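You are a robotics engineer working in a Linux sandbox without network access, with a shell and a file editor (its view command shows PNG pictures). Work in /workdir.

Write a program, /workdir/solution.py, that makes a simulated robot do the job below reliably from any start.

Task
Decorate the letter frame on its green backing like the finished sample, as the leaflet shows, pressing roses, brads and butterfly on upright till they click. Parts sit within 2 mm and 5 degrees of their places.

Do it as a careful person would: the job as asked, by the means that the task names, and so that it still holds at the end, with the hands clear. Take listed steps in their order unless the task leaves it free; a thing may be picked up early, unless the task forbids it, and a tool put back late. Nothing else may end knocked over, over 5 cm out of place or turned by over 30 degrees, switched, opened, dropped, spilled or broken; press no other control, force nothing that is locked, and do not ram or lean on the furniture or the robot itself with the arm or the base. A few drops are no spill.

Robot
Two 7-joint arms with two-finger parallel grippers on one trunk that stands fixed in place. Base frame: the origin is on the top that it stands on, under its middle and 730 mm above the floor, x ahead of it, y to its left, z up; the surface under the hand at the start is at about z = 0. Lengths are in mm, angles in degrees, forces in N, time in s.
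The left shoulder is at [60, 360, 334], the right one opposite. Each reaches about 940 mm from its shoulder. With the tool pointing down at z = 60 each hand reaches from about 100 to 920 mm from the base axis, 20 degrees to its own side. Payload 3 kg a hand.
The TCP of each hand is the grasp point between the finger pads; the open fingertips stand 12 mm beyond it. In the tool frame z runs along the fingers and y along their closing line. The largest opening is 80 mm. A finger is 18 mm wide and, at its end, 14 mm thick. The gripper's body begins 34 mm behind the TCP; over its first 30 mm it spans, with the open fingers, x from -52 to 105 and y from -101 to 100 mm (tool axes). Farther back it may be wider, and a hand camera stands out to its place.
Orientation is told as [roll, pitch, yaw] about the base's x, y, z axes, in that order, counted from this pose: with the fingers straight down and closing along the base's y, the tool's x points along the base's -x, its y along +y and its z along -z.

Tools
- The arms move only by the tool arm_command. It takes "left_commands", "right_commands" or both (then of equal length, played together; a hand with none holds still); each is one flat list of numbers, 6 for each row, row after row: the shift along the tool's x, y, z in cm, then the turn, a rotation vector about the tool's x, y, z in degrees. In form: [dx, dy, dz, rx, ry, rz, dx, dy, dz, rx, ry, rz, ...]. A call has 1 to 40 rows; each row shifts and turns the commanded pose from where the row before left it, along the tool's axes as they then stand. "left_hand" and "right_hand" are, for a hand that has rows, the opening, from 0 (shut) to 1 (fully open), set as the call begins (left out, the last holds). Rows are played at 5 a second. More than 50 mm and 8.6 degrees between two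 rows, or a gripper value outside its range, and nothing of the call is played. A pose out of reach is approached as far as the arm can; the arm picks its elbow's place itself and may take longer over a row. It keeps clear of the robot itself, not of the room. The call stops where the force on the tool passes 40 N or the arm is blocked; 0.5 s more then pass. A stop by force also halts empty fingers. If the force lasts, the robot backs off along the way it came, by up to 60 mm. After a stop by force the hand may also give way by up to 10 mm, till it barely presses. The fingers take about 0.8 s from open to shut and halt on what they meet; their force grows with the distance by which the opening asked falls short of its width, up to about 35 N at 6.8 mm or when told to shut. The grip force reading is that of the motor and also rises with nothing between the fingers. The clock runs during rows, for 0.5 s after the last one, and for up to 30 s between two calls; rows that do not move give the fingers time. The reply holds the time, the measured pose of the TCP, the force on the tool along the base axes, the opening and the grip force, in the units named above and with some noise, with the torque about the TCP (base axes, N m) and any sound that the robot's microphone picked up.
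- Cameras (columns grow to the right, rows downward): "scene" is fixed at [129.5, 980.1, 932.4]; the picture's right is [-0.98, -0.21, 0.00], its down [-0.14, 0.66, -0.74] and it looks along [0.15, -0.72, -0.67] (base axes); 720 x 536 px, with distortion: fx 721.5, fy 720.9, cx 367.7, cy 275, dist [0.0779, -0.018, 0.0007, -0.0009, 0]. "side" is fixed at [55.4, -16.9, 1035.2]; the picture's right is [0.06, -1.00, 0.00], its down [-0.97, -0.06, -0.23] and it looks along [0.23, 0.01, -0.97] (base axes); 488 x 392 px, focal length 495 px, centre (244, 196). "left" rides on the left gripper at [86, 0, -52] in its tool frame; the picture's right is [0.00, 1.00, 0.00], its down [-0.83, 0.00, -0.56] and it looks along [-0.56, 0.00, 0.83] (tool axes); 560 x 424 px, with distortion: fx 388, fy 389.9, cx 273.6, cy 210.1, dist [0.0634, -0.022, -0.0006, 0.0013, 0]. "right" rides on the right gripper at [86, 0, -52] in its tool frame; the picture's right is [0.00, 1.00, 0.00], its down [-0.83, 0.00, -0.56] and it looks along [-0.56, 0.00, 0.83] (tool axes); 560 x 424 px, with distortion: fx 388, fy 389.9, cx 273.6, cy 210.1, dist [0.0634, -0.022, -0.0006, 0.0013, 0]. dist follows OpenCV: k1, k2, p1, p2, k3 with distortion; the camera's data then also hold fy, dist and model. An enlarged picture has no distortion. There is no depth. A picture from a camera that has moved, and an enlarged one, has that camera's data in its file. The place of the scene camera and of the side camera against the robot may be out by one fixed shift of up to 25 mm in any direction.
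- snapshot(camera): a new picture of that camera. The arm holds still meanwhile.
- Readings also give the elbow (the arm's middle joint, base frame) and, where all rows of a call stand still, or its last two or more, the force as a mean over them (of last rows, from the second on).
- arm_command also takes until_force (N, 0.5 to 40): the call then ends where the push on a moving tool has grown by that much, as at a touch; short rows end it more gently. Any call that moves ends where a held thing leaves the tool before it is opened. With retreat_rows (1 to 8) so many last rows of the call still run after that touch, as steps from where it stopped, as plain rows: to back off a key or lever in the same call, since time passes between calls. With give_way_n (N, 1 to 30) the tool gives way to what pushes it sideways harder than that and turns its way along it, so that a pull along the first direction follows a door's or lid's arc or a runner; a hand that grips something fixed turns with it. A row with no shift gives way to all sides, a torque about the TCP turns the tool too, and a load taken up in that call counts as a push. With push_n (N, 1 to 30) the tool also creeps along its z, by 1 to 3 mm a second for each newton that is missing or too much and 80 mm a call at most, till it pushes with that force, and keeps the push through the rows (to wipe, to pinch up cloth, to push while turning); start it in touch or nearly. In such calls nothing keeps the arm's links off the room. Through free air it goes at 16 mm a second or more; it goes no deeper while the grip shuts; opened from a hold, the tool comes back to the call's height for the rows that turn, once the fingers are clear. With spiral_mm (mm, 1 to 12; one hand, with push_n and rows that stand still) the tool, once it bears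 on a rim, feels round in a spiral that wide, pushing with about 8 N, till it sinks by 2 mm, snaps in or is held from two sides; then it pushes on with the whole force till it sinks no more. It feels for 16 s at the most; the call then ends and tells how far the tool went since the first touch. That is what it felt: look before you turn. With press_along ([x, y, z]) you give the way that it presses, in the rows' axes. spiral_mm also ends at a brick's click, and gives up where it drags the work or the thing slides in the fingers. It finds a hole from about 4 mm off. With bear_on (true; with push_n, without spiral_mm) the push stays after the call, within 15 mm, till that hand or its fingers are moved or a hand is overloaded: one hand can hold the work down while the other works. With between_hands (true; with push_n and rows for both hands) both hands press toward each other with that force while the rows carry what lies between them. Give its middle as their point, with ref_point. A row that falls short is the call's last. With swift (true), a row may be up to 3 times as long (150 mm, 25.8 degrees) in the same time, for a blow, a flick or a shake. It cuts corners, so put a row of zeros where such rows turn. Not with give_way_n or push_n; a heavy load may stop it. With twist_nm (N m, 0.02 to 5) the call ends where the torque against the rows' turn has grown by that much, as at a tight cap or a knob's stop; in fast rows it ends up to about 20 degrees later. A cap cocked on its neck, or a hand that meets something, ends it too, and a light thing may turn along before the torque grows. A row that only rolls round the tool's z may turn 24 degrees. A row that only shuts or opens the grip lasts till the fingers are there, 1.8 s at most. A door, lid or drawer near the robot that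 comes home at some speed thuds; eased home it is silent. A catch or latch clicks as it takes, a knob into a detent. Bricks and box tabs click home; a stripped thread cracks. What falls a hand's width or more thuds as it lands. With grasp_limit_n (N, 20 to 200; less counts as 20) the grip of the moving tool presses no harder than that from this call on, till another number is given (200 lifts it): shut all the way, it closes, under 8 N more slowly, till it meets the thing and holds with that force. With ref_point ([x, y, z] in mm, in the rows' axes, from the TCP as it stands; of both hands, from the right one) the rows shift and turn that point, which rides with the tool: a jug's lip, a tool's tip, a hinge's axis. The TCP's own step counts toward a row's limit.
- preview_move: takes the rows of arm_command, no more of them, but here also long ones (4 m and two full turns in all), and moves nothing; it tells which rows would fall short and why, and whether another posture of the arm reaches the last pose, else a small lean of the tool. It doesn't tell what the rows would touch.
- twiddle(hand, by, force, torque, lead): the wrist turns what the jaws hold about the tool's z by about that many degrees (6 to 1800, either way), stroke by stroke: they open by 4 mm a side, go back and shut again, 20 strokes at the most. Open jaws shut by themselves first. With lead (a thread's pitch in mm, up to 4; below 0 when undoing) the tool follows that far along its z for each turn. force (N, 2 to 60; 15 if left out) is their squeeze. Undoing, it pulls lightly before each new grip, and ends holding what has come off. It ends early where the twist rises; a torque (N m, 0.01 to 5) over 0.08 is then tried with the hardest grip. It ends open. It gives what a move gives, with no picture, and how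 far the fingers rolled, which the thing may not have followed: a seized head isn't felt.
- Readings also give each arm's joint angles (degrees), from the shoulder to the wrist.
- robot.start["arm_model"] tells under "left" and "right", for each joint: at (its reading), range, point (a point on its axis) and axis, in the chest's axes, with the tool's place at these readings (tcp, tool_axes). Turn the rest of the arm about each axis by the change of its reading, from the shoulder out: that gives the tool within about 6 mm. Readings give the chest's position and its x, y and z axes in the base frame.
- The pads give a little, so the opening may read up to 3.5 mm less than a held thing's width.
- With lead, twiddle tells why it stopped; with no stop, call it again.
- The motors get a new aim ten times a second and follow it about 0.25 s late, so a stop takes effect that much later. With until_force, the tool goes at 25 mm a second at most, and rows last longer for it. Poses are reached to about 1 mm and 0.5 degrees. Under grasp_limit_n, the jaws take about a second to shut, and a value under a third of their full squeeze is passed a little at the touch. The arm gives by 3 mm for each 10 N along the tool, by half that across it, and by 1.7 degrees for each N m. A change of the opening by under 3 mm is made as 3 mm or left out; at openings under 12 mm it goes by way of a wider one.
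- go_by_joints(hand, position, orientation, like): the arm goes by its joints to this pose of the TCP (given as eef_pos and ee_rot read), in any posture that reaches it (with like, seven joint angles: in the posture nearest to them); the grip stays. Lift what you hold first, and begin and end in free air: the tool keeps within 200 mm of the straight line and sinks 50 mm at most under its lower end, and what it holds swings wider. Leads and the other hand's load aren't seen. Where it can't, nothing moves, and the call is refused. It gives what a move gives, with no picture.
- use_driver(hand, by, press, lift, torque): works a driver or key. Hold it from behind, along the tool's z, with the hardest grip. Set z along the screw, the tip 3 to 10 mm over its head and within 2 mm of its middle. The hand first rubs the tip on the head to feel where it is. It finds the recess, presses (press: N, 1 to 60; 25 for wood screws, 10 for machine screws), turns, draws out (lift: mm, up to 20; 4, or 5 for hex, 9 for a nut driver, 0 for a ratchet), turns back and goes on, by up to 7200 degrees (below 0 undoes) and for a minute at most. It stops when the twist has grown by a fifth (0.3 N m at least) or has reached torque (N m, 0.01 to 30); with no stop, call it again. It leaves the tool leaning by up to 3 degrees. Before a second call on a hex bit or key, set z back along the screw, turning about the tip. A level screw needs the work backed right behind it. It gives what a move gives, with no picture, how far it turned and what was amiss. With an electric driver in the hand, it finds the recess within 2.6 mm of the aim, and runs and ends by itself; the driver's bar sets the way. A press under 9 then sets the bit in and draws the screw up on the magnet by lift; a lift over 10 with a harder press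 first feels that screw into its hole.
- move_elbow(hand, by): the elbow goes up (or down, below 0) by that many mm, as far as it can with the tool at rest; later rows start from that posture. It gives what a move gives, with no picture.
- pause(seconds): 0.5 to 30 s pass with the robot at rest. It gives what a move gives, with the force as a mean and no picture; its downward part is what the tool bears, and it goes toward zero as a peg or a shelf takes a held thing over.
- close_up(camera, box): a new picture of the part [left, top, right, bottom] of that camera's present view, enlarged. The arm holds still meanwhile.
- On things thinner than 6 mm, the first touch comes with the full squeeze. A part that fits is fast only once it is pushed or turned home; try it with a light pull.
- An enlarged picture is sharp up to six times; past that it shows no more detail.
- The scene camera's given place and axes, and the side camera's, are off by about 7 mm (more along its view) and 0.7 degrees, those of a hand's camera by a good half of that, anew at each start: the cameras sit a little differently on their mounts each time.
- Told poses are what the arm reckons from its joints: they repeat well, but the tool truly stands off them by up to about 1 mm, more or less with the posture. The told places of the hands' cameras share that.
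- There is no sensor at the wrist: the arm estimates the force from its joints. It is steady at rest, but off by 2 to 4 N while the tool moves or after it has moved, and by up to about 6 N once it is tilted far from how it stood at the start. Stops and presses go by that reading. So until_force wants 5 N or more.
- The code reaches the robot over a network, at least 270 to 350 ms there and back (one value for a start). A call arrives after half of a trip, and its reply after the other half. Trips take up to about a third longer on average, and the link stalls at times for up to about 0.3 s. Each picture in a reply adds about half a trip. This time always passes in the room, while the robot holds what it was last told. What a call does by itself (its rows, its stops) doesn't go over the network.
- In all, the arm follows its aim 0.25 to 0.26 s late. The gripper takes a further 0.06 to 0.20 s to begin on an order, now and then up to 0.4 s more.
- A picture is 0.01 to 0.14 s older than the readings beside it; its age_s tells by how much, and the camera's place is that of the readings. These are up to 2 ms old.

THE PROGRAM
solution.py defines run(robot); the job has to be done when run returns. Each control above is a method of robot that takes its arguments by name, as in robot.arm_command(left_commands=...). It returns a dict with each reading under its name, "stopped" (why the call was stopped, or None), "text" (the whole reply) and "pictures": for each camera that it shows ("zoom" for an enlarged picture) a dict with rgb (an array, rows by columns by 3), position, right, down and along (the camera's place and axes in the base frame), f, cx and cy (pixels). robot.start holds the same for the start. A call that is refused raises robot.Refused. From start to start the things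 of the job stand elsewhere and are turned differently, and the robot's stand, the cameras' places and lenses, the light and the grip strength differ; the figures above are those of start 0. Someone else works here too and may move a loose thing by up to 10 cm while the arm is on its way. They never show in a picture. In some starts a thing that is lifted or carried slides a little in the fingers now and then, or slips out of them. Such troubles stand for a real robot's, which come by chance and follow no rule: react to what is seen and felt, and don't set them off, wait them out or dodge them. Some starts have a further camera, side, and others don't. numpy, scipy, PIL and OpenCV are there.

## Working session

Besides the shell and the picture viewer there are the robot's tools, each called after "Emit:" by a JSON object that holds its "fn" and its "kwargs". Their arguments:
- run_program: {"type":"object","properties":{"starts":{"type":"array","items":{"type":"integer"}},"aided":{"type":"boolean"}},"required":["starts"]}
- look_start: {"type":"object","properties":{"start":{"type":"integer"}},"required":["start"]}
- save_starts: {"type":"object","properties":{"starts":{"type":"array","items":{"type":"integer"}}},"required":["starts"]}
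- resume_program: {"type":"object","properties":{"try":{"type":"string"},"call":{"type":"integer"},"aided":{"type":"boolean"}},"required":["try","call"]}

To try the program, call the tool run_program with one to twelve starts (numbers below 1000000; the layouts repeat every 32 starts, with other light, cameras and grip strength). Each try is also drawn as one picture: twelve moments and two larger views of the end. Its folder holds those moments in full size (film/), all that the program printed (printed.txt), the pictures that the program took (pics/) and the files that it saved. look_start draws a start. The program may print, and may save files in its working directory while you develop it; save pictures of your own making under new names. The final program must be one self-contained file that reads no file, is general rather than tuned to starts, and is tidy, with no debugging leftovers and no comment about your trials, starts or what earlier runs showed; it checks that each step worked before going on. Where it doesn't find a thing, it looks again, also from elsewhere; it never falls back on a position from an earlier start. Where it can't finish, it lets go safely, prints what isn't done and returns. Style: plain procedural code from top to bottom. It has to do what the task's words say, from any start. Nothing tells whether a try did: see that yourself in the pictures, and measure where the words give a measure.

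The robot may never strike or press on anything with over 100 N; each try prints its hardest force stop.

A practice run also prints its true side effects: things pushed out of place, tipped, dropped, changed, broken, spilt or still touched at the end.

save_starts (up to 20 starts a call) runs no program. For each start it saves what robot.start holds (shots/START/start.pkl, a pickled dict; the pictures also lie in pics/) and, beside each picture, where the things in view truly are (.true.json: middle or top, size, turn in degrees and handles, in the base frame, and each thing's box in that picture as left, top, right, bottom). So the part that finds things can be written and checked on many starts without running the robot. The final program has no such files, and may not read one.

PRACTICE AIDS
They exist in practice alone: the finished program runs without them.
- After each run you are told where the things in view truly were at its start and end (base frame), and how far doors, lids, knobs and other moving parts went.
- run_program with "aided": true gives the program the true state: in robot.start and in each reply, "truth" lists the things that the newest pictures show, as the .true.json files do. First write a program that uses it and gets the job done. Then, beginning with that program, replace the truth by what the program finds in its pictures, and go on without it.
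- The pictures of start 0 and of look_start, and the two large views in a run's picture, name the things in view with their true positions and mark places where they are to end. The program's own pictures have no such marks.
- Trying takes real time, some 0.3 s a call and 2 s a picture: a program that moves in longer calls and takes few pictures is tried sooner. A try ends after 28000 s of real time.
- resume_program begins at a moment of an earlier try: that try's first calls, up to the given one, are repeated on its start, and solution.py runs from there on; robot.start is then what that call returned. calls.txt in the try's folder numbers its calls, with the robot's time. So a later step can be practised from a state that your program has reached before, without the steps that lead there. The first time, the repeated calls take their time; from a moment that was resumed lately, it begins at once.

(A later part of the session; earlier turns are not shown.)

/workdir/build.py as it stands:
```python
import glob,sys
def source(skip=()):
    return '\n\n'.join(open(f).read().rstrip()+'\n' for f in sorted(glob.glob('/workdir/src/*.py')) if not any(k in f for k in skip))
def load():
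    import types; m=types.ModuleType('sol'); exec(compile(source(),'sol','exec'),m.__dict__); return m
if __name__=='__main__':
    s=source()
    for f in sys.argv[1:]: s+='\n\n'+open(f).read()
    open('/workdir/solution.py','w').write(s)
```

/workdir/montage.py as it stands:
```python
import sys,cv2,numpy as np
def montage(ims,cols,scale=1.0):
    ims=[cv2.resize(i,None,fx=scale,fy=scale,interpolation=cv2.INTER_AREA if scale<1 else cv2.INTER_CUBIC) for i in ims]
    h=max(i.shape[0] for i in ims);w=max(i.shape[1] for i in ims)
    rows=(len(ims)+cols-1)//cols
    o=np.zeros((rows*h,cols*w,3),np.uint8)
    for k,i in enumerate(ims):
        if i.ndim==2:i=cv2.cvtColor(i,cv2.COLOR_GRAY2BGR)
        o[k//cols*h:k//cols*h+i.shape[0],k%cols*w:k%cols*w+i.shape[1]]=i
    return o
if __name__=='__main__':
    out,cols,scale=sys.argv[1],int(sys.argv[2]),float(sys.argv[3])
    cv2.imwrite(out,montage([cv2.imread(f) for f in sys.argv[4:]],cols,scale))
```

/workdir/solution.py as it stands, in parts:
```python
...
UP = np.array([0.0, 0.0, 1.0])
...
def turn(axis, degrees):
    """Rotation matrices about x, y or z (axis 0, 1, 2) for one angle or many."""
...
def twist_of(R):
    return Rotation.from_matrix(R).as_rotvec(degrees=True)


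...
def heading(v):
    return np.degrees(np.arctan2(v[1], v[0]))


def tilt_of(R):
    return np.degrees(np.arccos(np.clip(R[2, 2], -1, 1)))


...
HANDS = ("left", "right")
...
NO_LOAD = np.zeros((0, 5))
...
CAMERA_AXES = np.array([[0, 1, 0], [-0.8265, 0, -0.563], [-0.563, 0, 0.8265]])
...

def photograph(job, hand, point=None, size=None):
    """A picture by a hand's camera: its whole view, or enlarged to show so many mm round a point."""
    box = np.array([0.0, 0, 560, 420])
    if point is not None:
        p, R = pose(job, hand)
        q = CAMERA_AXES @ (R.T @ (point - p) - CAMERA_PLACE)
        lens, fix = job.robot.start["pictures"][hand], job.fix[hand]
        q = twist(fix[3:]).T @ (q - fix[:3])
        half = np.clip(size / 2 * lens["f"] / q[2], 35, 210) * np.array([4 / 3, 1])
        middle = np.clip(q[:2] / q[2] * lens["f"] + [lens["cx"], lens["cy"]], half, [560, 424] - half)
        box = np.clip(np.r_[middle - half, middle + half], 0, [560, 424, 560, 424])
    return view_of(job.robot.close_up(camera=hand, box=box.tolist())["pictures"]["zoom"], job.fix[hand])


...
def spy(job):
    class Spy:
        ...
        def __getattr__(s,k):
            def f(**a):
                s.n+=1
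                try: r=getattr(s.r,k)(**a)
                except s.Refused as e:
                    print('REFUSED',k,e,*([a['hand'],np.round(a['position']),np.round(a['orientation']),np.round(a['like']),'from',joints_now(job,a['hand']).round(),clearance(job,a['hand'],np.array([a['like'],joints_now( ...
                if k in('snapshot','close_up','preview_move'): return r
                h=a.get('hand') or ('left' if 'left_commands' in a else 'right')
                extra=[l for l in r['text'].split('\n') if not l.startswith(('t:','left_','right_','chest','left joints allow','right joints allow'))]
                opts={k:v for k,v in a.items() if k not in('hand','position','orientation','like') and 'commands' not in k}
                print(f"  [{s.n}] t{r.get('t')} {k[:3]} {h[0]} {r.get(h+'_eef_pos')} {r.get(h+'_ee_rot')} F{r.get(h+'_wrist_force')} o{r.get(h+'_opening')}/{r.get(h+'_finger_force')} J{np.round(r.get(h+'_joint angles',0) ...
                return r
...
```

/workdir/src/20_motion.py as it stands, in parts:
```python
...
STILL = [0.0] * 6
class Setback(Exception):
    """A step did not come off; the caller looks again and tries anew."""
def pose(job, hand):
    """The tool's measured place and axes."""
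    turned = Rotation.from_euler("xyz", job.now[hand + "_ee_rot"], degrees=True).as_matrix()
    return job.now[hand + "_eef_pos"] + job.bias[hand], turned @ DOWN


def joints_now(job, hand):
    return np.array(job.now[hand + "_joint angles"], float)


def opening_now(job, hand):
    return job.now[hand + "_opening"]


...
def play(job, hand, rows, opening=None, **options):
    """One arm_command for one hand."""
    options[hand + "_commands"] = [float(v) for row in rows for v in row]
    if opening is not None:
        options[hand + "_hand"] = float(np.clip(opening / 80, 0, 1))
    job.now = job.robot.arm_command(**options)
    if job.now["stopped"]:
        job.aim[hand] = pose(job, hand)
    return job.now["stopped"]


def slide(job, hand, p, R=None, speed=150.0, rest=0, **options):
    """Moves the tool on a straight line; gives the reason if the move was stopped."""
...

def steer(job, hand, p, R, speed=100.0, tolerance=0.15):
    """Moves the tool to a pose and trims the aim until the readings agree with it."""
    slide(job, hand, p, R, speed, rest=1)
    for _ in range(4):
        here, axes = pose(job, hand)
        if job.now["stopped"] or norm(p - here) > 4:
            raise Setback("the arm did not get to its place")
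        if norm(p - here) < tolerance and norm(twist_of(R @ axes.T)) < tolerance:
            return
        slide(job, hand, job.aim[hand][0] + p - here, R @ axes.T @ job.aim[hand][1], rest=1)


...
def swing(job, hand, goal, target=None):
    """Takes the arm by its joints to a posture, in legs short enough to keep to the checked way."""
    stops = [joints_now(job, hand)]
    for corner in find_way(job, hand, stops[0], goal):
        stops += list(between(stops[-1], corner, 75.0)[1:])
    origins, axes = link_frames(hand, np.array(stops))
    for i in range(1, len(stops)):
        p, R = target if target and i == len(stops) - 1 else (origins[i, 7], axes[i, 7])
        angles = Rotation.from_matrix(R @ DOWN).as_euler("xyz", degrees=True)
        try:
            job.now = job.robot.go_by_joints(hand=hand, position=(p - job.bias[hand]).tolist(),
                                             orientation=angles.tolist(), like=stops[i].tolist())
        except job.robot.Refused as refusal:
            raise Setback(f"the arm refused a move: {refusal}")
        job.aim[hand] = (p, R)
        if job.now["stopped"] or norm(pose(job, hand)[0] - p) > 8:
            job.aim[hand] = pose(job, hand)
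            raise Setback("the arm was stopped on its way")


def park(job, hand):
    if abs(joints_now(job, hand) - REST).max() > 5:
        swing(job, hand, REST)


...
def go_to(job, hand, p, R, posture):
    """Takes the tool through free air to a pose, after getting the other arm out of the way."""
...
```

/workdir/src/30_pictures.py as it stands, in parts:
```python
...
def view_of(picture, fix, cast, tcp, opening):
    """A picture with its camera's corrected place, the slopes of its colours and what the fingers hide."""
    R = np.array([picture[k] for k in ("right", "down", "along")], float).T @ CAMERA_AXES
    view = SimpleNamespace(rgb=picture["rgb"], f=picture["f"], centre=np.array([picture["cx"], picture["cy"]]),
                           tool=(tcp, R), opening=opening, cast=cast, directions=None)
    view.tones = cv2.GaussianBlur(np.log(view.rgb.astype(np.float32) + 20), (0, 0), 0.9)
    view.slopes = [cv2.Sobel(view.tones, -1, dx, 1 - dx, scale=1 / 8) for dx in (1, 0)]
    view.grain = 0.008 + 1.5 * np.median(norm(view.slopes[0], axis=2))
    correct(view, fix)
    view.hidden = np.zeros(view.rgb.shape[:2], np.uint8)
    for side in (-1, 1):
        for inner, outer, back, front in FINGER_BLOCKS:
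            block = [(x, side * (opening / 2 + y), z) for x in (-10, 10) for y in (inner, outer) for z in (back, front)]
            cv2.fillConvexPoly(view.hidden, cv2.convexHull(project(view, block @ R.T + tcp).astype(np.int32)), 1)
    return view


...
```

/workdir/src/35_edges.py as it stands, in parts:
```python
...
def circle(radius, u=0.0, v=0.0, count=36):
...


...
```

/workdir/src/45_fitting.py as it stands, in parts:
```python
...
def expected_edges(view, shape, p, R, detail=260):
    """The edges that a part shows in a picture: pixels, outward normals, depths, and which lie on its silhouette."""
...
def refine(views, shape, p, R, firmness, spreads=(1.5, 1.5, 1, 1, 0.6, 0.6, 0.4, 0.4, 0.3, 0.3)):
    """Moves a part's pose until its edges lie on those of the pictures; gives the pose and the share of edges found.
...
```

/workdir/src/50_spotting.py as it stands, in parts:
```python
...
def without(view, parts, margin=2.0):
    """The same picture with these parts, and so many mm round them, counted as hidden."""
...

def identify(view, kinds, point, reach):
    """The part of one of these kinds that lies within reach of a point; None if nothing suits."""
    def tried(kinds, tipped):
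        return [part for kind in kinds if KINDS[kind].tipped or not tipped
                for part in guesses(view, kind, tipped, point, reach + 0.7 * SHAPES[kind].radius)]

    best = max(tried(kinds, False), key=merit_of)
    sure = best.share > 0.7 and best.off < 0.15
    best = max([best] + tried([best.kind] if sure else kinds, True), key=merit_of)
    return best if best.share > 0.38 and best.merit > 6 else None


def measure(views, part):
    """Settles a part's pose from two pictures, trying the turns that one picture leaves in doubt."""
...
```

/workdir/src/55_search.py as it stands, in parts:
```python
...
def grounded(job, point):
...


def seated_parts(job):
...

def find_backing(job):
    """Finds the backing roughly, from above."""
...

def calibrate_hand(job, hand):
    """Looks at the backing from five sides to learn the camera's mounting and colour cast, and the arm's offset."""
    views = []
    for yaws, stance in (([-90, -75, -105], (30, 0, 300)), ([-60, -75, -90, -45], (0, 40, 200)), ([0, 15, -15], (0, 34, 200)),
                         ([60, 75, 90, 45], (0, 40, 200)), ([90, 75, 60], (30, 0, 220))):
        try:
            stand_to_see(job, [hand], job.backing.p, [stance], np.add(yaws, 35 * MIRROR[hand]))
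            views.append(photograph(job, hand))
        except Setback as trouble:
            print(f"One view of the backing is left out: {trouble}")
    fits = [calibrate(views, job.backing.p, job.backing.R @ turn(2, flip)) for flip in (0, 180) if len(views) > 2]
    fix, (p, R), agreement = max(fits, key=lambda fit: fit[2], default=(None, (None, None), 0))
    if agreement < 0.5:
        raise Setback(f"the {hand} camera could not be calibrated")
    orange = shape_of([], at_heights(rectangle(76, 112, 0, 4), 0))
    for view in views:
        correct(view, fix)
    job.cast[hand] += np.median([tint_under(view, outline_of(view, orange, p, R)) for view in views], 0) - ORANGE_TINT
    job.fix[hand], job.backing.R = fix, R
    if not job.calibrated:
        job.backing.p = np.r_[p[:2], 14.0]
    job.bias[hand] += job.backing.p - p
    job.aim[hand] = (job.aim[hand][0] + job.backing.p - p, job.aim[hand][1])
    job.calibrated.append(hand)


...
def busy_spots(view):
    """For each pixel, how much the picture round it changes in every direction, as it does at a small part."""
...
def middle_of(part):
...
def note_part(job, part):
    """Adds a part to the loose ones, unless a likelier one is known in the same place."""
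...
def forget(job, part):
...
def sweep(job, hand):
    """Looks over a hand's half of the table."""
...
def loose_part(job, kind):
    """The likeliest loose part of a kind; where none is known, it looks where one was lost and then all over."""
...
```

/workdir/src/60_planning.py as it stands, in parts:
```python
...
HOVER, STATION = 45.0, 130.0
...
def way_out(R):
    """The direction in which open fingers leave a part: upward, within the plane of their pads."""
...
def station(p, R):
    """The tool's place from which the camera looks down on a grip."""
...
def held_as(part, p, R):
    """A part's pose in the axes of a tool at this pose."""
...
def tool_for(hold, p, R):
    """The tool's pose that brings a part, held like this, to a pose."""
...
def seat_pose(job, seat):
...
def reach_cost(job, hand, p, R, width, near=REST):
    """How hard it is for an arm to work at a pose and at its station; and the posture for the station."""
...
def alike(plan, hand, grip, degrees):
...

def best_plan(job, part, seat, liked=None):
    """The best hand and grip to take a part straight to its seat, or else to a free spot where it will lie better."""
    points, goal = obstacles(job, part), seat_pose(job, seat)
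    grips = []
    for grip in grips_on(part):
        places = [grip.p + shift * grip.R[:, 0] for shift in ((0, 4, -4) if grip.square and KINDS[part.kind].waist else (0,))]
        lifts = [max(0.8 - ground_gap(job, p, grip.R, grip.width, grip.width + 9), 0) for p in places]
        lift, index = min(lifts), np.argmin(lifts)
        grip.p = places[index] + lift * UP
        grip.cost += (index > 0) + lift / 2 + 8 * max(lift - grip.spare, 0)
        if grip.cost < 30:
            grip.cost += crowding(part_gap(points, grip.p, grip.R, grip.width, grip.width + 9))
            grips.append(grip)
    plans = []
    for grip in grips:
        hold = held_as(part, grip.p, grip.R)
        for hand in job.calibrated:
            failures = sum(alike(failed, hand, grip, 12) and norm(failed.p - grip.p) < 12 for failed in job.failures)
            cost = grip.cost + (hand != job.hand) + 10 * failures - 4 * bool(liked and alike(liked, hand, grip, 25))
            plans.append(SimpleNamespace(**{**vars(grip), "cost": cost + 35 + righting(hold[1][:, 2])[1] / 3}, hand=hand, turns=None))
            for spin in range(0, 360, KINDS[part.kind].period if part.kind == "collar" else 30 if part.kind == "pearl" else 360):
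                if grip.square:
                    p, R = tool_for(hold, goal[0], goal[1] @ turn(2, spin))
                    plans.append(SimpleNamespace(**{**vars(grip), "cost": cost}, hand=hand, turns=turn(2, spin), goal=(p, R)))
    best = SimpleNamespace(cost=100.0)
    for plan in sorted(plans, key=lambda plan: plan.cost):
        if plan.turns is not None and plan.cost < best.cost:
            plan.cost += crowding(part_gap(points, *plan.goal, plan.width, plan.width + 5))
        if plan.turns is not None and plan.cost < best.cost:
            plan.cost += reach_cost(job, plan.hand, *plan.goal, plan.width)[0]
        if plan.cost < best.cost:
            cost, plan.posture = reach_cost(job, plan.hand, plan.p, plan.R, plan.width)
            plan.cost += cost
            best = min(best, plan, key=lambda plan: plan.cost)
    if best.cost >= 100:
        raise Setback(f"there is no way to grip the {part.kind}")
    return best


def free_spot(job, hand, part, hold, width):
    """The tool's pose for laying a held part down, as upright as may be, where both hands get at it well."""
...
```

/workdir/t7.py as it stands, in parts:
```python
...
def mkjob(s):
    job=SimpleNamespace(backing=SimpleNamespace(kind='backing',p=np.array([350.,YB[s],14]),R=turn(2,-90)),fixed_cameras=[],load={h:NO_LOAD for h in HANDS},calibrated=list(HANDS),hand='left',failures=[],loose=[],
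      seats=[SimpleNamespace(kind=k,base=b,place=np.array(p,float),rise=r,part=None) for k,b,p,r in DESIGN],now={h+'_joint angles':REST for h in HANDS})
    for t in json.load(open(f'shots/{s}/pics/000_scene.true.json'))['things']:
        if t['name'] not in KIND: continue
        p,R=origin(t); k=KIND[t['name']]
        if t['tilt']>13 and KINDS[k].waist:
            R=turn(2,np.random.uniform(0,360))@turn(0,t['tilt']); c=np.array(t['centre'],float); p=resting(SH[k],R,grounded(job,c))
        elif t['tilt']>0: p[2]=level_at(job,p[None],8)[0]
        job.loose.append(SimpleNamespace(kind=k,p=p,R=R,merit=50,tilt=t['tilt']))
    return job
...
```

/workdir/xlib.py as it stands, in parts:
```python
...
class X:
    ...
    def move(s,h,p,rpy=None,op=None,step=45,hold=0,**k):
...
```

```bash
cd /workdir; python3 - <<'E'
def sub(f,a,b,n=1):
    s=open(f).read(); assert a in s,(f,a); open(f,'w').write(s.replace(a,b,n))
sub('src/60_planning.py','8 * max(lift - grip.spare, 0)','20 * max(lift - grip.spare, 0)')
sub('src/60_planning.py','if grip.cost < 30:','if grip.cost < 60:')
sub('src/60_planning.py','cost + 35 + righting','cost + 18 + 6 * seat.detours + righting')
sub('src/60_planning.py','SimpleNamespace(cost=100.0)','SimpleNamespace(cost=160.0)')
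sub('src/60_planning.py','best.cost >= 100','best.cost >= 160')
sub('t7.py','part=None)','part=None,detours=0)')
E
cat > src/70_handling.py <<'E'
# ---------------------------------------------------------------- picking up and setting down

TOUCH = 8.0
GRIP_FORCE = 25.0
COLLAR_SQUEEZE = 5.0


def look_at(job, hand, part):
    """An enlarged picture of a part, with all other parts counted as hidden."""
    others = [other for other in job.loose + seated_parts(job)[1:] if other is not part]
    return without(photograph(job, hand, middle_of(part), 2.4 * SHAPES[part.kind].radius + 30), others, 1.0)


def lose(job, part, where):
    forget(job, part)
    job.lost_at = np.r_[where[:2], 0]


def recognise(job, part, view):
    """Finds a part anew near its known place, in a picture from above."""
    point = grounded(job, middle_of(part))
    seen = identify(view, [part.kind], point, 8)
    if part.kind != "frame" and (not seen or seen.share < 0.6 or seen.off > 0.18):
        seen = identify(view, SMALL_KINDS, point, 8)
    if not seen or seen.kind != part.kind:
        lose(job, part, part.p)
        if seen:
            note_part(job, seen)
        raise Setback(f"the {part.kind} is not where it was seen")
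    part.p, part.R = seen.p, seen.R


def approach(job, part, seat):
    """Brings a hand over a part, measures how it lies, and gives the plan for gripping it."""
    plan = best_plan(job, part, seat)
    for _ in range(4):
        hand, job.trying = plan.hand, plan
        go_to(job, hand, station(plan.p, plan.R), plan.R, plan.posture)
        views = [look_at(job, hand, part)]
        recognise(job, part, views[0])
        plan = best_plan(job, part, seat, plan)
        if alike(job.trying, plan.hand, plan, 25):
            move(job, hand, plan.p + HOVER * way_out(plan.R), plan.R, opening=plan.width + 9)
            views.append(look_at(job, hand, part))
            if measure(views, part) < 0.33:
                lose(job, part, part.p)
                raise Setback(f"the {part.kind} does not show as it should")
            plan, job.trying = best_plan(job, part, seat, plan), plan
            if alike(job.trying, plan.hand, plan, 25):
                return plan
            rise(job, hand)
    raise Setback(f"no settled way to grip the {part.kind}")


def rise(job, hand):
    """Takes a hand that is low down back up to where it can swing freely."""
    p, R = pose(job, hand)
    if p[2] < 50:
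        slide(job, hand, p + 25 * (UP if job.held else way_out(R)), R, 60)
    p = job.aim[hand][0]
    if p[2] < 125:
        slide(job, hand, p + way_out(R) * (145 - p[2]) / way_out(R)[2] - 20 * R[:, 0])


def follow_hand(job):
    """Keeps the pose of the held part up to date."""
    p, R = pose(job, job.hand)
    job.held.p, job.held.R = p + R @ job.held.hold[0], R @ job.held.hold[1]


def sense_hold(job, firmness):
    """Looks at the part in the fingers; gives how far it has shifted and turned there, and the share of its edges seen."""
    part, shape = job.held, SHAPES[job.held.kind]
    follow_hand(job)
    view = photograph(job, job.hand, middle_of(part), 2.2 * shape.radius + 16)
    p, R, share = refine([view], shape, part.p, part.R, firmness, (2, 1.5, 1.5, 1, 1, 0.6, 0.6, 0.4, 0.3, 0.3))
    shift, turned = p + R @ shape.middle - middle_of(part), twist_of(R @ part.R.T)
    part.p, part.R = p, R
    part.hold = held_as(part, *view.tool)
    return norm(shift), norm(turned), share


def load_balls(part):
    """Balls, in the tool's axes, that cover a held part."""
    shape = SHAPES[part.kind]
    cells = np.unique(np.rint(np.r_[shape.cloud, shape.top[:, :3]][:, :2] / 24), axis=0) * 24
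    centres = np.c_[cells, np.full(len(cells), shape.middle[2])] @ part.hold[1].T + part.hold[0]
    return np.c_[np.full(len(cells), 7), centres, np.full(len(cells), 16)]


def pick_up(job, part, plan):
    """Grips a part as planned, learns how it sits in the fingers, and lifts it."""
    hand, job.trying = plan.hand, plan
    move(job, hand, plan.p + HOVER * way_out(plan.R), plan.R, opening=plan.width + 9)
    touched = slide(job, hand, plan.p, plan.R, 25, until_force=TOUCH)
    if norm(pose(job, hand)[0] - plan.p) > 3:
        raise Setback(f"the fingers did not get down to the {part.kind}")
    if touched:
        slide(job, hand, pose(job, hand)[0] + 0.8 * UP)
    if part.kind == "collar":
        play(job, hand, [STILL] * 3, plan.width - COLLAR_SQUEEZE)
    else:
        play(job, hand, [STILL] * 8, 0, grasp_limit_n=GRIP_FORCE)
    part.width = opening_now(job, hand) + (COLLAR_SQUEEZE if part.kind == "collar" else 1.2)
    if part.width < 5 or plan.square and abs(part.width - plan.width) > 4:
        raise Setback(f"the fingers did not close on the {part.kind} as they should")
    p, R = pose(job, hand)
    part.p = part.p + R[:, 1] * ((p - plan.p) @ R[:, 1])
    part.hold, part.grip = held_as(part, p, R), opening_now(job, hand)
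    job.held = part
    sense_hold(job, [0.7, 0.7, 1.5, 0.05, 0.05, 0.01])
    job.load[hand] = load_balls(part)
    job.trying = None
    rise(job, hand)


def check_held(job):
    if opening_now(job, job.hand) < job.held.grip - 5:
        raise Setback(f"the {job.held.kind} has slipped out of the fingers")


def release(job):
    """Opens the fingers a little and draws them away from the part."""
    hand, part = job.hand, job.held
    follow_hand(job)
    job.held, job.load[hand] = None, NO_LOAD
    play(job, hand, [STILL] * 3, max(part.width + 5, opening_now(job, hand) + 5))
    p, R = pose(job, hand)
    slide(job, hand, p + 15 * way_out(R), R, 40)
    move(job, hand, p + HOVER * way_out(R), R)


def lay_down(job):
    """Lays the held part on a free spot of the mat, as upright as the grip allows."""
    hand, part = job.hand, job.held
    follow_hand(job)
    p, R, posture = free_spot(job, hand, part, part.hold, part.width)
    go_to(job, hand, station(p, R), R, posture)
    check_held(job)
    move(job, hand, p + HOVER * UP, R)
    slide(job, hand, p, R, 25, until_force=TOUCH)
    release(job)
    rise(job, hand)


def locate_base(job, seat, views, reach):
    """Measures the backing or the frame anew from these pictures."""
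    base = job.backing if seat.base == "backing" else job.seats[0].part
    cover = [part for part in seated_parts(job) if part is not base]
    views = [without(view, cover) for view in views]
    p, R, share = refine(views, SHAPES[base.kind], base.p, base.R, [0.3, 0.3, 0.3, 50, 50, 0.3], (reach, reach, 1.5, 1, 1, 0.6, 0.4, 0.4))
    if share < 0.35:
        raise Setback(f"the {base.kind} does not show where it should be")
    base.p, base.R = p, R


def look_past_load(job):
    follow_hand(job)
    return without(photograph(job, job.hand), [job.held], 3.0)


def press_home(job, seat, p, R):
    """Lowers the held part onto its pegs, and presses it till it clicks if it is of that kind."""
    hand, kind = job.hand, KINDS[seat.kind]
    steer(job, hand, p + (seat.rise + 4) * UP, R)
    slide(job, hand, job.aim[hand][0] - (seat.rise + 4.6) * UP, job.aim[hand][1], 12, until_force=TOUCH)
    if kind.clicks:
        play(job, hand, [STILL] * 15, push_n=28)
        play(job, hand, [STILL] * 2)


def mount(job, seat, turns):
    """Carries the held part to its seat and sets it on its pegs."""
    hand, part = job.hand, job.held

    def goal():
        p, R = seat_pose(job, seat)
        return tool_for(part.hold, p, R @ turns)

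    p, R = goal()
    posture = reach_cost(job, hand, p, R, part.width, joints_now(job, hand))[1]
    if posture is None:
        raise Setback(f"the seat of the {part.kind} is out of reach with this grip")
    go_to(job, hand, station(p, R), R, posture)
    check_held(job)
    views = [look_past_load(job)]
    locate_base(job, seat, views, 3)
    p, R = goal()
    move(job, hand, p + HOVER * UP, R)
    views.append(look_past_load(job))
    locate_base(job, seat, views, 1.5)
    check_held(job)
    shift, turned, share = sense_hold(job, [0.7, 0.7, 0.7, 0.05, 0.05, 0.01])
    press_home(job, seat, *goal())
    release(job)
    views = [look_at(job, hand, part)]
    rise(job, hand)
    play(job, hand, [STILL])
    views.append(look_at(job, hand, part))
    share = measure(views, part)
    p, R = seat_pose(job, seat)
    seat.error = ((part.p - p) @ R, twist_of(R.T @ part.R @ turns.T), share)
    forget(job, part)
    seat.part = part
E
cat > src/90_run.py <<'E'
# ---------------------------------------------------------------- the job

def new_job(robot):
    """All that the program knows and learns."""
    pictures = robot.start["pictures"]
    job = SimpleNamespace(
        robot=robot, now=robot.start, random=np.random.default_rng(0), hand="left", held=None, trying=None,
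        fixed_cameras=[pictures[name]["position"] for name in ("scene", "side") if name in pictures],
        backing=SimpleNamespace(kind="backing", p=np.array([350.0, 110, 14]), R=turn(2, -90)),
        seats=[SimpleNamespace(kind=kind, base=base, place=np.array(place, float), rise=rise, part=None, detours=0)
               for kind, base, place, rise in DESIGN],
        loose=[], failures=[], calibrated=[], lost_at=np.array([300.0, 0, 0]),
        load={hand: NO_LOAD for hand in HANDS}, fix={hand: np.zeros(6) for hand in HANDS},
        cast={hand: np.zeros(2) for hand in HANDS}, bias={hand: np.zeros(3) for hand in HANDS})
    job.aim = {hand: pose(job, hand) for hand in HANDS}
    return job


def recover(job):
    """After a setback: lays down what is still held, notes what was lost, and gets the hand clear."""
    hand = job.hand
    if job.trying:
        job.failures.append(job.trying)
        job.trying = None
    if job.held and opening_now(job, hand) < job.held.grip - 5:
        lose(job, job.held, pose(job, hand)[0])
        job.held, job.load[hand] = None, NO_LOAD
    if not job.held and opening_now(job, hand) < 70:
        play(job, hand, [STILL] * 3, opening_now(job, hand) + 8)
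    rise(job, hand)
    if job.held:
        lay_down(job)


def fill(job, seat):
    """Gets a part onto one seat, by way of a free spot where it lies badly."""
    for _ in range(8):
        try:
            part = loose_part(job, seat.kind)
            plan = approach(job, part, seat)
            pick_up(job, part, plan)
            if plan.turns is None:
                seat.detours += 1
                lay_down(job)
            else:
                mount(job, seat, plan.turns)
                return
        except Setback as trouble:
            print(f"Setback with the {seat.kind}: {trouble}")
            recover(job)


def run(robot):
    job = new_job(robot)
    find_backing(job)
    for hand in HANDS:
        calibrate_hand(job, hand)
        sweep(job, hand)
    for seat in job.seats:
        fill(job, seat)
    for hand in HANDS:
        park(job, hand)
E
python3 - <<'E'
def sub(f,a,b,n=1):
    s=open(f).read(); assert a in s,(f,a); open(f,'w').write(s.replace(a,b,n))
import os; os.chdir('/workdir')
sub('src/20_motion.py','''def steer(''','''def move(job, hand, p, R, **options):
    """A straight move through free air that has to arrive."""
    if slide(job, hand, p, R, rest=1, **options) or norm(pose(job, hand)[0] - p) > 4:
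        raise Setback("the arm did not get to its place")


def steer(''')
sub('src/20_motion.py','''    slide(job, hand, p, R, speed, rest=1)
    for _ in range(4):''','''    slide(job, hand, p, R, speed, rest=1, until_force=12)
    for _ in range(4):''')
sub('src/20_motion.py','speed=100.0, tolerance','speed=25.0, tolerance')
E
cat > dev_head.py <<'E'
import pickle,time,os,builtins,traceback
LOG=open('log.txt','a'); VF=open('views.pkl','ab'); TILES=[]; DEV=SimpleNamespace(n=0,job=None)
np.set_printoptions(suppress=True,linewidth=200,precision=2)
def print(*a,**k): builtins.print(*a,**k,file=LOG,flush=True)
def r1(a,n=1): return str(np.round(np.asarray(a,float),n).tolist()).replace(' ','')
class Spy:
    def __init__(s,r): s.r=r; s.start=r.start; s.n=0; s.Refused=r.Refused
    def __getattr__(s,k):
        def f(**a):
            s.n+=1
            try: r=getattr(s.r,k)(**a)
            except s.Refused as e: print('REFUSED',k,e,{q:v for q,v in a.items() if 'commands' not in q}); raise
            if k in('snapshot','close_up','preview_move'): return r
            h=a.get('hand') or ('left' if 'left_commands' in a else 'right')
            extra=[l for l in r['text'].split('\n') if not l.startswith(('t:','left_','right_','chest','left joints allow','right joints allow'))]
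            opts={k:round(v,2) if isinstance(v,float) else v for k,v in a.items() if k not in('hand','position','orientation','like') and 'commands' not in k}
            print(f"  [{s.n}] t{r.get('t')} {k[:3]} {h[0]} {r.get(h+'_eef_pos')} {r.get(h+'_ee_rot')} F{r.get(h+'_wrist_force')} o{r.get(h+'_opening')}/{r.get(h+'_finger_force')}".replace(', ',','),r1(r.get(h+'_joint angles'),0).replace('.0','') if k[0]=='g' else '',opts or '',*extra,'STOP' if r['stopped'] else '')
            return r
        return f
def hook(name,after=None,before=None):
    f=globals()[name]
    def g(*a,**k):
        b=before(*a,**k) if before else None
        r=f(*a,**k)
        if after: after(r,b,*a,**k)
        return r
    globals()[name]=g
def tile(v,kind,p,R,text,size=200):
    px,n,d,rim=expected_edges(v,SHAPES[kind],p,R); c=(px.min(0)+px.max(0))/2; k=size/(np.ptp(px,axis=0).max()*1.3+6)
    if kind in('frame','backing'): c,k=np.array([280,210]),size/560
    im=cv2.warpAffine(np.ascontiguousarray(v.rgb[...,::-1]),np.array([[k,0,size/2-c[0]*k],[0,k,size/2-c[1]*k]]),(size,size),flags=cv2.INTER_CUBIC)
    im=np.uint8(np.clip(255*(im/max(np.percentile(im,98),1))**.85,0,255))
    for q,r in zip((px-c)*k+size/2,rim): cv2.circle(im,tuple(np.round(np.clip(q,-999,999)*8).astype(int).tolist()),4,(255,255,0) if r else (255,0,0),-1,cv2.LINE_AA,3)
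    cv2.putText(im,f'{v.n} {text}',(2,12),0,.42,(0,0,0),3); cv2.putText(im,f'{v.n} {text}',(2,12),0,.42,(255,255,255))
    os.makedirs('tiles',exist_ok=True); cv2.imwrite(f'tiles/{v.n:03d}_{text.split()[0]}.png',im)
def desc(p): return f'{p.kind} {r1(p.p)} yaw {heading(p.R[:,0]):.1f} tilt {tilt_of(p.R):.1f}'
def a_job(job,b,robot): job.robot=Spy(robot); DEV.job=job
def a_photo(v,b,job,hand,*a):
    DEV.n+=1; v.n=DEV.n; DEV.view=v
    pickle.dump(dict({k:x for k,x in vars(v).items() if k not in('tones','slopes','hidden','directions','rgb')},png=cv2.imencode('.png',v.rgb)[1],hand=hand,fix=job.fix[hand],call=job.robot.n),VF); VF.flush()
def a_ident(r,b,v,kinds,point,reach):
    print('ident',v.n,len(kinds),r1(point,0),r and f'{desc(r)} m{r.merit:.0f} s{r.share:.2f} o{r.off:.2f}')
    if r: tile(v,r.kind,r.p,r.R,'id '+r.kind)
def a_measure(r,b,views,part):
    print('measure',[v.n for v in views],desc(part),f's{r:.2f} moved',r1(part.p-b[0],2),r1(twist_of(part.R@b[1].T)))
    for v in views: tile(v,part.kind,part.p,part.R,'ms '+part.kind)
def a_hold(r,b,job,*a):
    h=job.held.hold; m=SHAPES[job.held.kind].middle
    print('hold',DEV.view.n,job.held.kind,'shift',r1(h[0]+h[1]@m-b[0]-b[1]@m,2),'turn',r1(twist_of(h[1]@b[1].T)),f's{r[2]:.2f}','at',r1(h[0]),'axis',r1(h[1][:,2],3)); tile(DEV.view,job.held.kind,job.held.p,job.held.R,'hold')
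def base_of(job,seat): return job.backing if seat.base=='backing' else job.seats[0].part
def a_base(r,b,job,seat,views,*a):
    q=base_of(job,seat); print('base',[v.n for v in views],q.kind,r1(q.p,2),round(heading(q.R[:,0]),2),'moved',r1(q.p-b,2)); tile(views[-1],q.kind,q.p,q.R,'base')
def a_plan(p,b,job,part,seat,*a): print('plan',part.kind,p.hand,r1(p.p),'yaw',round(heading(-p.R[:,0])),'lean',round(np.degrees(np.arctan2(p.R[2,0],-p.R[2,2]))),'w',round(p.width,1),'cost',round(p.cost,1),'direct' if p.turns is not None else 'STAGE')
def a_fill(r,b,job,seat):
    e=getattr(seat,'error',None); print('SEAT',seat.kind,seat.place,'t',job.now['t'],'call',job.robot.n,'OK' if seat.part else 'MISSING',e and (r1(e[0],2),r1(e[1]),round(e[2],2)))
hook('new_job',a_job); hook('photograph',a_photo); hook('identify',a_ident)
hook('measure',a_measure,lambda v,p:(p.p,p.R)); hook('sense_hold',a_hold,lambda job,*a:job.held.hold)
hook('locate_base',a_base,lambda job,seat,*a:base_of(job,seat).p); hook('best_plan',a_plan); hook('fill',a_fill)
hook('calibrate_hand',lambda r,b,job,h:print('CAL',h,job.fix[h],job.bias[h],job.cast[h],job.backing.p))
hook('sweep',lambda r,b,job,h:print('LOOSE',len(job.loose),[(p.kind,r1(p.p,0),round(tilt_of(p.R)),round(p.merit)) for p in job.loose]))
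_run=run
def run(robot):
    try: _run(robot)
    except BaseException: print(traceback.format_exc()); builtins.print(traceback.format_exc()[-600:])
E
cat > run8.py <<'E'
DESIGN_KEEP=17
E
python3 build.py dev_head.py; python3 -m pyflakes solution.py 2>/dev/null | head
```

```text
(no output)
```

Emit:
{"fn": "run_program", "kwargs": {"starts": [38,42]}}

```text
start 38: the program ran to its end; ended at 808 s after 418 calls; force stops 0; side effects: none; picture: runs/013_start38/film.png
truly, at the start (base frame, mm): crackled frame middle [395.0, 239.0, 17.0], turned 173.0 degrees; dotted letter middle [418.0, -270.0, 13.0], turned -98.0 degrees; curled swirl middle [391.0, -344.0, 11.0], turned 81.0 degrees; long swirl middle [428.0, -421.0, 11.0], turned -100.0 degrees; leaf collar middle [287.0, -263.0, 10.0], turned -60.0 degrees; leaf collar middle [225.0, -388.0, 10.0], turned -161.0 degrees; cream frame rose middle [354.0, -449.0, 16.0], turned -144.0 degrees; pink frame rose middle [284.0, -461.0, 16.0], turned -55.0 degrees; teal frame rose middle [218.0, -479.0, 9.0], turned -89.0 degrees; teal frame rose middle [159.0, -232.0, 11.0], turned 59.0 degrees; teal frame rose middle [222.0, -305.0, 15.0], turned -179.0 degrees; bronze butterfly middle [182.0, 253.0, 13.0], turned 172.0 degrees; brass letter brad middle [156.0, 95.0, 6.0], turned -171.0 degrees; steel letter brad middle [174.0, 35.0, 12.0], turned -7.0 degrees; steel letter brad middle [176.0, 132.0, 12.0], turned -143.0 degrees; pearl brad middle [186.0, -128.0, 14.0], turned 78.0 degrees
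truly, at the end (base frame, mm): crackled frame middle [395.0, 238.0, 17.0], turned 173.0 degrees; dotted letter middle [418.0, -270.0, 13.0], turned -98.0 degrees; curled swirl middle [391.0, -344.0, 11.0], turned 81.0 degrees; long swirl middle [428.0, -421.0, 11.0], turned -100.0 degrees; leaf collar middle [287.0, -263.0, 10.0], turned -60.0 degrees; leaf collar middle [225.0, -388.0, 10.0], turned -161.0 degrees; cream frame rose middle [354.0, -449.0, 16.0], turned -144.0 degrees; pink frame rose middle [284.0, -461.0, 16.0], turned -55.0 degrees; teal frame rose middle [218.0, -479.0, 9.0], turned -89.0 degrees; teal frame rose middle [159.0, -232.0, 11.0], turned 59.0 degrees; teal frame rose middle [222.0, -305.0, 15.0], turned -179.0 degrees; bronze butterfly middle [182.0, 253.0, 13.0], turned 172.0 degrees; brass letter brad middle [156.0, 95.0, 6.0], turned -171.0 degrees; steel letter brad middle [174.0, 35.0, 12.0], turned -7.0 degrees; steel letter brad middle [176.0, 132.0, 12.0], turned -143.0 degrees; pearl brad middle [186.0, -128.0, 14.0], turned 78.0 degrees
 "solution.py", line 1616, in g
    r=f(*a,**k)
  File "solution.py", line 1568, in fill
    plan = approach(job, part, seat)
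  File "solution.py", line 1357, in approach
    plan = best_plan(job, part, seat)
  File "solution.py", line 1616, in g
    r=f(*a,**k)
  File "solution.py", line 1261, in best_plan
    points, goal = obstacles(job, part), seat_pose(job, seat)
                                         ~~~~~~~~~^^^^^^^^^^^
  File "solution.py", line 1237, in seat_pose
    return base.p + base.R @ seat.place, base.R
           ^^^^^^
AttributeError: 'NoneType' object has no attribute 'p'

start 42: the program ran to its end; ended at 847 s after 428 calls; force stops 0; side effects: none; picture: runs/013_start42/film.png
truly, at the start (base frame, mm): crackled frame middle [408.0, 335.0, 17.0], turned 0.0 degrees; dotted letter middle [418.0, -170.0, 13.0], turned -98.0 degrees; curled swirl middle [461.0, -252.0, 11.0], turned 69.0 degrees; long swirl middle [377.0, -353.0, 9.0], turned -24.0 degrees; leaf collar middle [252.0, 130.0, 10.0], turned 96.0 degrees; leaf collar middle [195.0, -293.0, 10.0], turned 102.0 degrees; cream frame rose middle [161.0, -198.0, 12.0], turned -28.0 degrees; pink frame rose middle [183.0, -14.0, 16.0], turned 42.0 degrees; teal frame rose middle [250.0, -128.0, 15.0], turned -60.0 degrees; teal frame rose middle [172.0, -143.0, 15.0], turned -93.0 degrees; teal frame rose middle [383.0, -261.0, 15.0], turned 24.0 degrees; bronze butterfly middle [259.0, 339.0, 13.0], turned 72.0 degrees; brass letter brad middle [230.0, 229.0, 12.0], turned -121.0 degrees; steel letter brad middle [381.0, 170.0, 12.0], turned 132.0 degrees; steel letter brad middle [187.0, 46.0, 12.0], turned -105.0 degrees; pearl brad middle [192.0, -96.0, 14.0], turned -140.0 degrees
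truly, at the end (base frame, mm): crackled frame middle [408.0, 335.0, 17.0], turned 0.0 degrees; dotted letter middle [418.0, -170.0, 13.0], turned -98.0 degrees; curled swirl middle [461.0, -252.0, 11.0], turned 69.0 degrees; long swirl middle [377.0, -353.0, 9.0], turned -24.0 degrees; leaf collar middle [252.0, 130.0, 10.0], turned 96.0 degrees; leaf collar middle [195.0, -293.0, 10.0], turned 102.0 degrees; cream frame rose middle [161.0, -198.0, 12.0], turned -28.0 degrees; pink frame rose middle [183.0, -14.0, 16.0], turned 42.0 degrees; teal frame rose middle [250.0, -128.0, 15.0], turned -60.0 degrees; teal frame rose middle [172.0, -143.0, 15.0], turned -93.0 degrees; teal frame rose middle [383.0, -261.0, 15.0], turned 24.0 degrees; bronze butterfly middle [259.0, 339.0, 13.0], turned 72.0 degrees; brass letter brad middle [230.0, 229.0, 12.0], turned -121.0 degrees; steel letter brad middle [381.0, 170.0, 12.0], turned 132.0 degrees; steel letter brad middle [187.0, 46.0, 12.0], turned -105.0 degrees; pearl brad middle [192.0, -96.0, 14.0], turned -140.0 degrees
 "solution.py", line 1616, in g
    r=f(*a,**k)
  File "solution.py", line 1568, in fill
    plan = approach(job, part, seat)
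  File "solution.py", line 1357, in approach
    plan = best_plan(job, part, seat)
  File "solution.py", line 1616, in g
    r=f(*a,**k)
  File "solution.py", line 1261, in best_plan
    points, goal = obstacles(job, part), seat_pose(job, seat)
                                         ~~~~~~~~~^^^^^^^^^^^
  File "solution.py", line 1237, in seat_pose
    return base.p + base.R @ seat.place, base.R
           ^^^^^^
AttributeError: 'NoneType' object has no attribute 'p'
```

```bash
cd /workdir; cut -c1-230 runs/013_start38/log.txt | grep -v '^  \[' | head -60; echo; grep -n "Setback with" runs/013_start42/log.txt | head -3; grep -m1 -B16 "Setback with" runs/013_start38/log.txt | cut -c1-250
```

```text
CAL left [-3.15 -3.2  -2.64 -0.1   0.3   0.1 ] [0.   0.   0.04] [-0.05  0.  ] [ 349.52 -105.01   14.  ]
ident 8 11 [163.0,91.0,0.0] brass brad [155.9,95.1,0.0] yaw -170.7 tilt 0.8 m41 s0.88 o0.23
ident 9 11 [175.0,129.0,6.0] steel brad [176.1,131.9,16.8] yaw 33.1 tilt 176.0 m38 s0.71 o0.05
ident 10 11 [186.0,-127.0,6.0] pearl [185.8,-127.5,6.0] yaw 0.6 tilt 0.4 m35 s0.98 o0.05
ident 11 11 [173.0,30.0,6.0] steel brad [170.7,35.8,5.8] yaw -9.2 tilt 16.2 m35 s0.71 o0.05
ident 12 11 [481.0,43.0,6.0] pearl [479.5,40.9,6.0] yaw 1.8 tilt 0.4 m31 s0.90 o0.07
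ident 13 11 [419.0,141.0,6.0] steel brad [410.2,143.4,14.1] yaw 80.6 tilt 81.0 m18 s0.67 o0.17
ident 14 11 [396.0,142.0,6.0] steel brad [388.0,146.2,14.6] yaw -95.6 tilt 86.1 m14 s0.62 o0.19
ident 15 11 [337.0,152.0,6.0] steel brad [344.7,151.2,15.3] yaw 87.3 tilt 93.2 m14 s0.62 o0.19
ident 16 11 [419.0,178.0,6.0] pearl [417.4,169.7,6.2] yaw -7.1 tilt 12.8 m7 s0.50 o0.19
ident 17 11 [307.0,152.0,6.0] pearl [311.6,177.3,13.5] yaw -7.5 tilt 93.4 m15 s0.63 o0.18
ident 18 11 [384.0,174.0,6.0] steel brad [393.2,168.8,14.4] yaw 81.7 tilt 85.1 m14 s0.62 o0.19
ident 19 11 [457.0,134.0,6.0] steel brad [445.1,138.7,15.1] yaw -97.9 tilt 92.3 m20 s0.70 o0.19
ident 20 11 [353.0,185.0,6.0] pearl [356.6,181.4,14.2] yaw -12.0 tilt 98.0 m12 s0.59 o0.19
ident 21 11 [305.0,149.0,6.0] pearl [315.7,151.3,13.3] yaw -92.2 tilt 92.0 m11 s0.56 o0.16
ident 22 11 [331.0,153.0,6.0] steel brad [330.1,162.3,15.1] yaw 68.9 tilt 93.3 m11 s0.56 o0.19
ident 23 11 [461.0,130.0,6.0] steel brad [464.2,146.0,16.0] yaw -95.4 tilt 102.4 m10 s0.54 o0.18
ident 24 11 [380.0,175.0,6.0] steel brad [369.3,171.7,14.8] yaw 82.2 tilt 89.3 m10 s0.54 o0.19
ident 25 11 [425.0,250.0,6.0] pearl [443.3,263.1,15.6] yaw -6.1 tilt 108.7 m9 s0.53 o0.19
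ident 26 11 [528.0,33.0,0.0] steel brad [536.6,20.8,8.9] yaw -179.0 tilt 89.8 m11 s0.49 o0.03
ident 27 11 [450.0,182.0,6.0] pearl [470.0,184.3,15.3] yaw -98.5 tilt 107.1 m15 s0.63 o0.19
ident 28 11 [331.0,187.0,6.0] steel brad [339.8,195.1,14.9] yaw 87.5 tilt 90.2 m10 s0.54 o0.19
ident 29 11 [424.0,254.0,6.0] pearl [430.6,257.6,14.7] yaw -98.1 tilt 102.2 m8 s0.45 o0.03
ident 30 11 [455.0,211.0,6.0] steel brad [448.7,202.7,14.8] yaw 73.8 tilt 88.9 m10 s0.52 o0.19
ident 31 11 [328.0,213.0,6.0] steel brad [308.0,201.8,15.3] yaw 83.9 tilt 93.9 m12 s0.58 o0.20
ident 32 11 [328.0,185.0,6.0] steel brad [324.0,194.5,14.8] yaw 83.8 tilt 89.6 m8 s0.52 o0.19
ident 33 11 [463.0,267.0,0.0] pearl [465.9,264.2,8.7] yaw -15.9 tilt 101.9 m14 s0.59 o0.18
ident 34 11 [328.0,218.0,6.0] steel brad [311.2,230.7,15.1] yaw 80.2 tilt 91.9 m12 s0.59 o0.19
ident 35 11 [462.0,126.0,6.0] None
ident 36 11 [445.0,181.0,6.0] steel brad [435.9,175.6,15.8] yaw 85.3 tilt 99.2 m7 s0.45 o0.19
ident 37 11 [444.0,226.0,6.0] pearl [439.3,231.8,6.2] yaw 18.4 tilt 15.0 m10 s0.54 o0.17
ident 39 11 [169.0,259.0,0.0] butterfly [179.4,254.0,-0.3] yaw 171.6 tilt 3.3 m102 s0.76 o0.13
ident 40 11 [175.0,231.0,6.0] None
ident 41 11 [363.0,196.0,6.0] None
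ident 42 11 [215.0,250.0,6.0] None
ident 43 11 [301.0,249.0,6.0] None
ident 44 11 [288.0,157.0,6.0] None
ident 45 11 [410.0,189.0,6.0] None
ident 46 11 [165.0,223.0,0.0] None
ident 47 11 [163.0,79.0,0.0] None
ident 48 11 [373.0,267.0,0.0] None
ident 49 11 [303.0,263.0,0.0] None
ident 50 11 [288.0,196.0,6.0] None
ident 51 11 [175.0,152.0,6.0] None
ident 52 11 [214.0,18.0,6.0] None
ident 53 11 [370.0,250.0,6.0] None
ident 54 11 [180.0,219.0,6.0] None
ident 55 11 [231.0,199.0,6.0] None
ident 56 11 [158.0,118.0,0.0] steel brad [160.1,102.4,10.3] yaw 89.2 tilt 104.4 m7 s0.53 o0.06
ident 57 11 [161.0,211.0,0.0] None
ident 58 11 [299.0,235.0,6.0] None
ident 59 11 [192.0,217.0,6.0] None
ident 60 11 [270.0,152.0,6.0] None
ident 61 11 [193.0,158.0,6.0] None
ident 62 11 [387.0,201.0,6.0] None
ident 63 11 [329.0,129.0,6.0] None
ident 64 11 [515.0,89.0,0.0] None
ident 65 11 [269.0,58.0,6.0] None
ident 66 11 [291.0,58.0,6.0] None
ident 67 11 [195.0,56.0,6.0] None

162:Setback with the frame: the frame is not where it was seen
194:Setback with the frame: the frame is not where it was seen
231:Setback with the frame: the frame is not where it was seen
ident 126 11 [389.0,-391.0,6.0] None
ident 127 11 [428.0,-347.0,6.0] None
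ident 128 11 [269.0,-390.0,6.0] None
ident 129 11 [209.0,-422.0,6.0] None
ident 130 11 [257.0,-457.0,6.0] None
ident 131 11 [351.0,-248.0,6.0] None
ident 132 11 [329.0,-350.0,6.0] None
ident 133 11 [194.0,-386.0,6.0] None
ident 134 11 [179.0,-292.0,6.0] None
ident 135 11 [328.0,-383.0,6.0] None
LOOSE 32 [('brass brad', '[156.0,95.0,0.0]', 1, 41), ('steel brad', '[176.0,132.0,17.0]', 176, 38), ('pearl', '[186.0,-128.0,6.0]', 0, 35), ('steel brad', '[171.0,36.0,6.0]', 16, 35), ('pearl', '[480.0,41.0,6.0]', 0, 31), ('steel brad', '[537.0,21.0,
plan frame right [384.3,159.0,20.8] yaw -7 lean 0 w 42 cost 1.0 direct
  [169] t319.8 go_ r [457.7,-153.1,298.6] [-18.9,9.1,35.8] F[-1.9,1.0,0.3] o79.9/0.0 [25,-10,9,135,-19,65,6]  
  [170] t322.3 go_ r [415.7,157.1,150.9] [-0.4,0.3,-7.1] F[-1.0,1.1,-0.9] o79.9/0.0 [43,28,14,109,-9,45,68]  
  [171] t323.3 arm r [415.6,157.0,150.8] [-0.4,0.3,-7.2] F[-1.8,0.3,-1.7] o79.9/0.0   
ident 136 1 [394.0,239.0,6.0] None
Setback with the frame: the frame is not where it was seen
```

```bash
cd /workdir; cat > vw.py <<'E'
import build,pickle,cv2,glob,numpy as np,sys
from montage import montage
S=build.load(); globals().update({k:v for k,v in S.__dict__.items() if not k.startswith('__')})
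np.set_printoptions(suppress=True,linewidth=170,precision=2)
_C={}
def rundir(r): return sorted(glob.glob(f'/workdir/runs/*{r}'))[-1]
def raws(r):
    if r not in _C:
        f=open(rundir(r)+'/views.pkl','rb'); L={}
        while True:
            try: d=pickle.load(f); L[d['n']]=d
            except EOFError: break
        _C[r]=L
    return _C[r]
def V(r,n):
    d=raws(r)[n]; A=CAMERA_AXES@d['tool'][1].T
    v=view_of(dict(rgb=cv2.imdecode(d['png'],1),f=d['f'],cx=d['centre'][0],cy=d['centre'][1],right=A[0],down=A[1],along=A[2]),d['fix'],d['cast'],d['tool'][0],d['opening']); v.n=n; v.hand=d['hand']; return v
def pic(v,parts=(),text=None):
    im=np.ascontiguousarray(v.rgb[...,::-1]).copy()
    for g in parts:
        px,n,d,rim=expected_edges(v,SHAPES[g.kind],g.p,g.R)
        for q,r in zip(px,rim): cv2.circle(im,tuple(np.round(np.clip(q,-999,999)*8).astype(int).tolist()),7,(255,255,0) if r else (255,0,0),-1,cv2.LINE_AA,3)
    cv2.putText(im,str(v.n if text is None else text),(4,20),0,.7,(255,255,255),2); return im
def desc(p): return f'{p.kind} {p.p.round(1)} yaw {heading(p.R[:,0]):.1f} tilt {tilt_of(p.R):.1f}'+(f' m{p.merit:.0f} s{p.share:.2f} o{p.off:.2f}' if hasattr(p,'share') else '')
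def P(kind,p,yaw=0,R=None): return SimpleNamespace(kind=kind,p=np.array(p,float),R=turn(2,yaw) if R is None else R)
if __name__=='__main__':
    r=sys.argv[1]; ns=[int(a) for a in sys.argv[2:]]
    cv2.imwrite('v/a.png',montage([pic(V(r,n)) for n in ns],min(3,len(ns)),1 if len(ns)<3 else .75))
E
python3 - <<'E'
from vw import *
ims=[]
for r,ns in (('013_start38',(7,38,136)),('013_start42',(7,))):
  for n in ns:
    v=V(r,n); s=busy_spots(v); print(r,n,v.grain,np.percentile(s,[10,50,75,90]))
    ims+=[pic(v),cv2.applyColorMap(np.uint8(np.clip(s*800,0,255)),cv2.COLORMAP_JET)]
cv2.imwrite('v/a.png',montage(ims,4,.7))
E
```

```text
013_start38 7 0.018176474 [0.01 0.04 0.08 0.15]
013_start38 38 0.014198046 [0.01 0.02 0.07 0.16]
013_start38 136 0.022956245 [0.02 0.05 0.11 0.17]
013_start42 7 0.019385122 [0.01 0.04 0.08 0.15]
```

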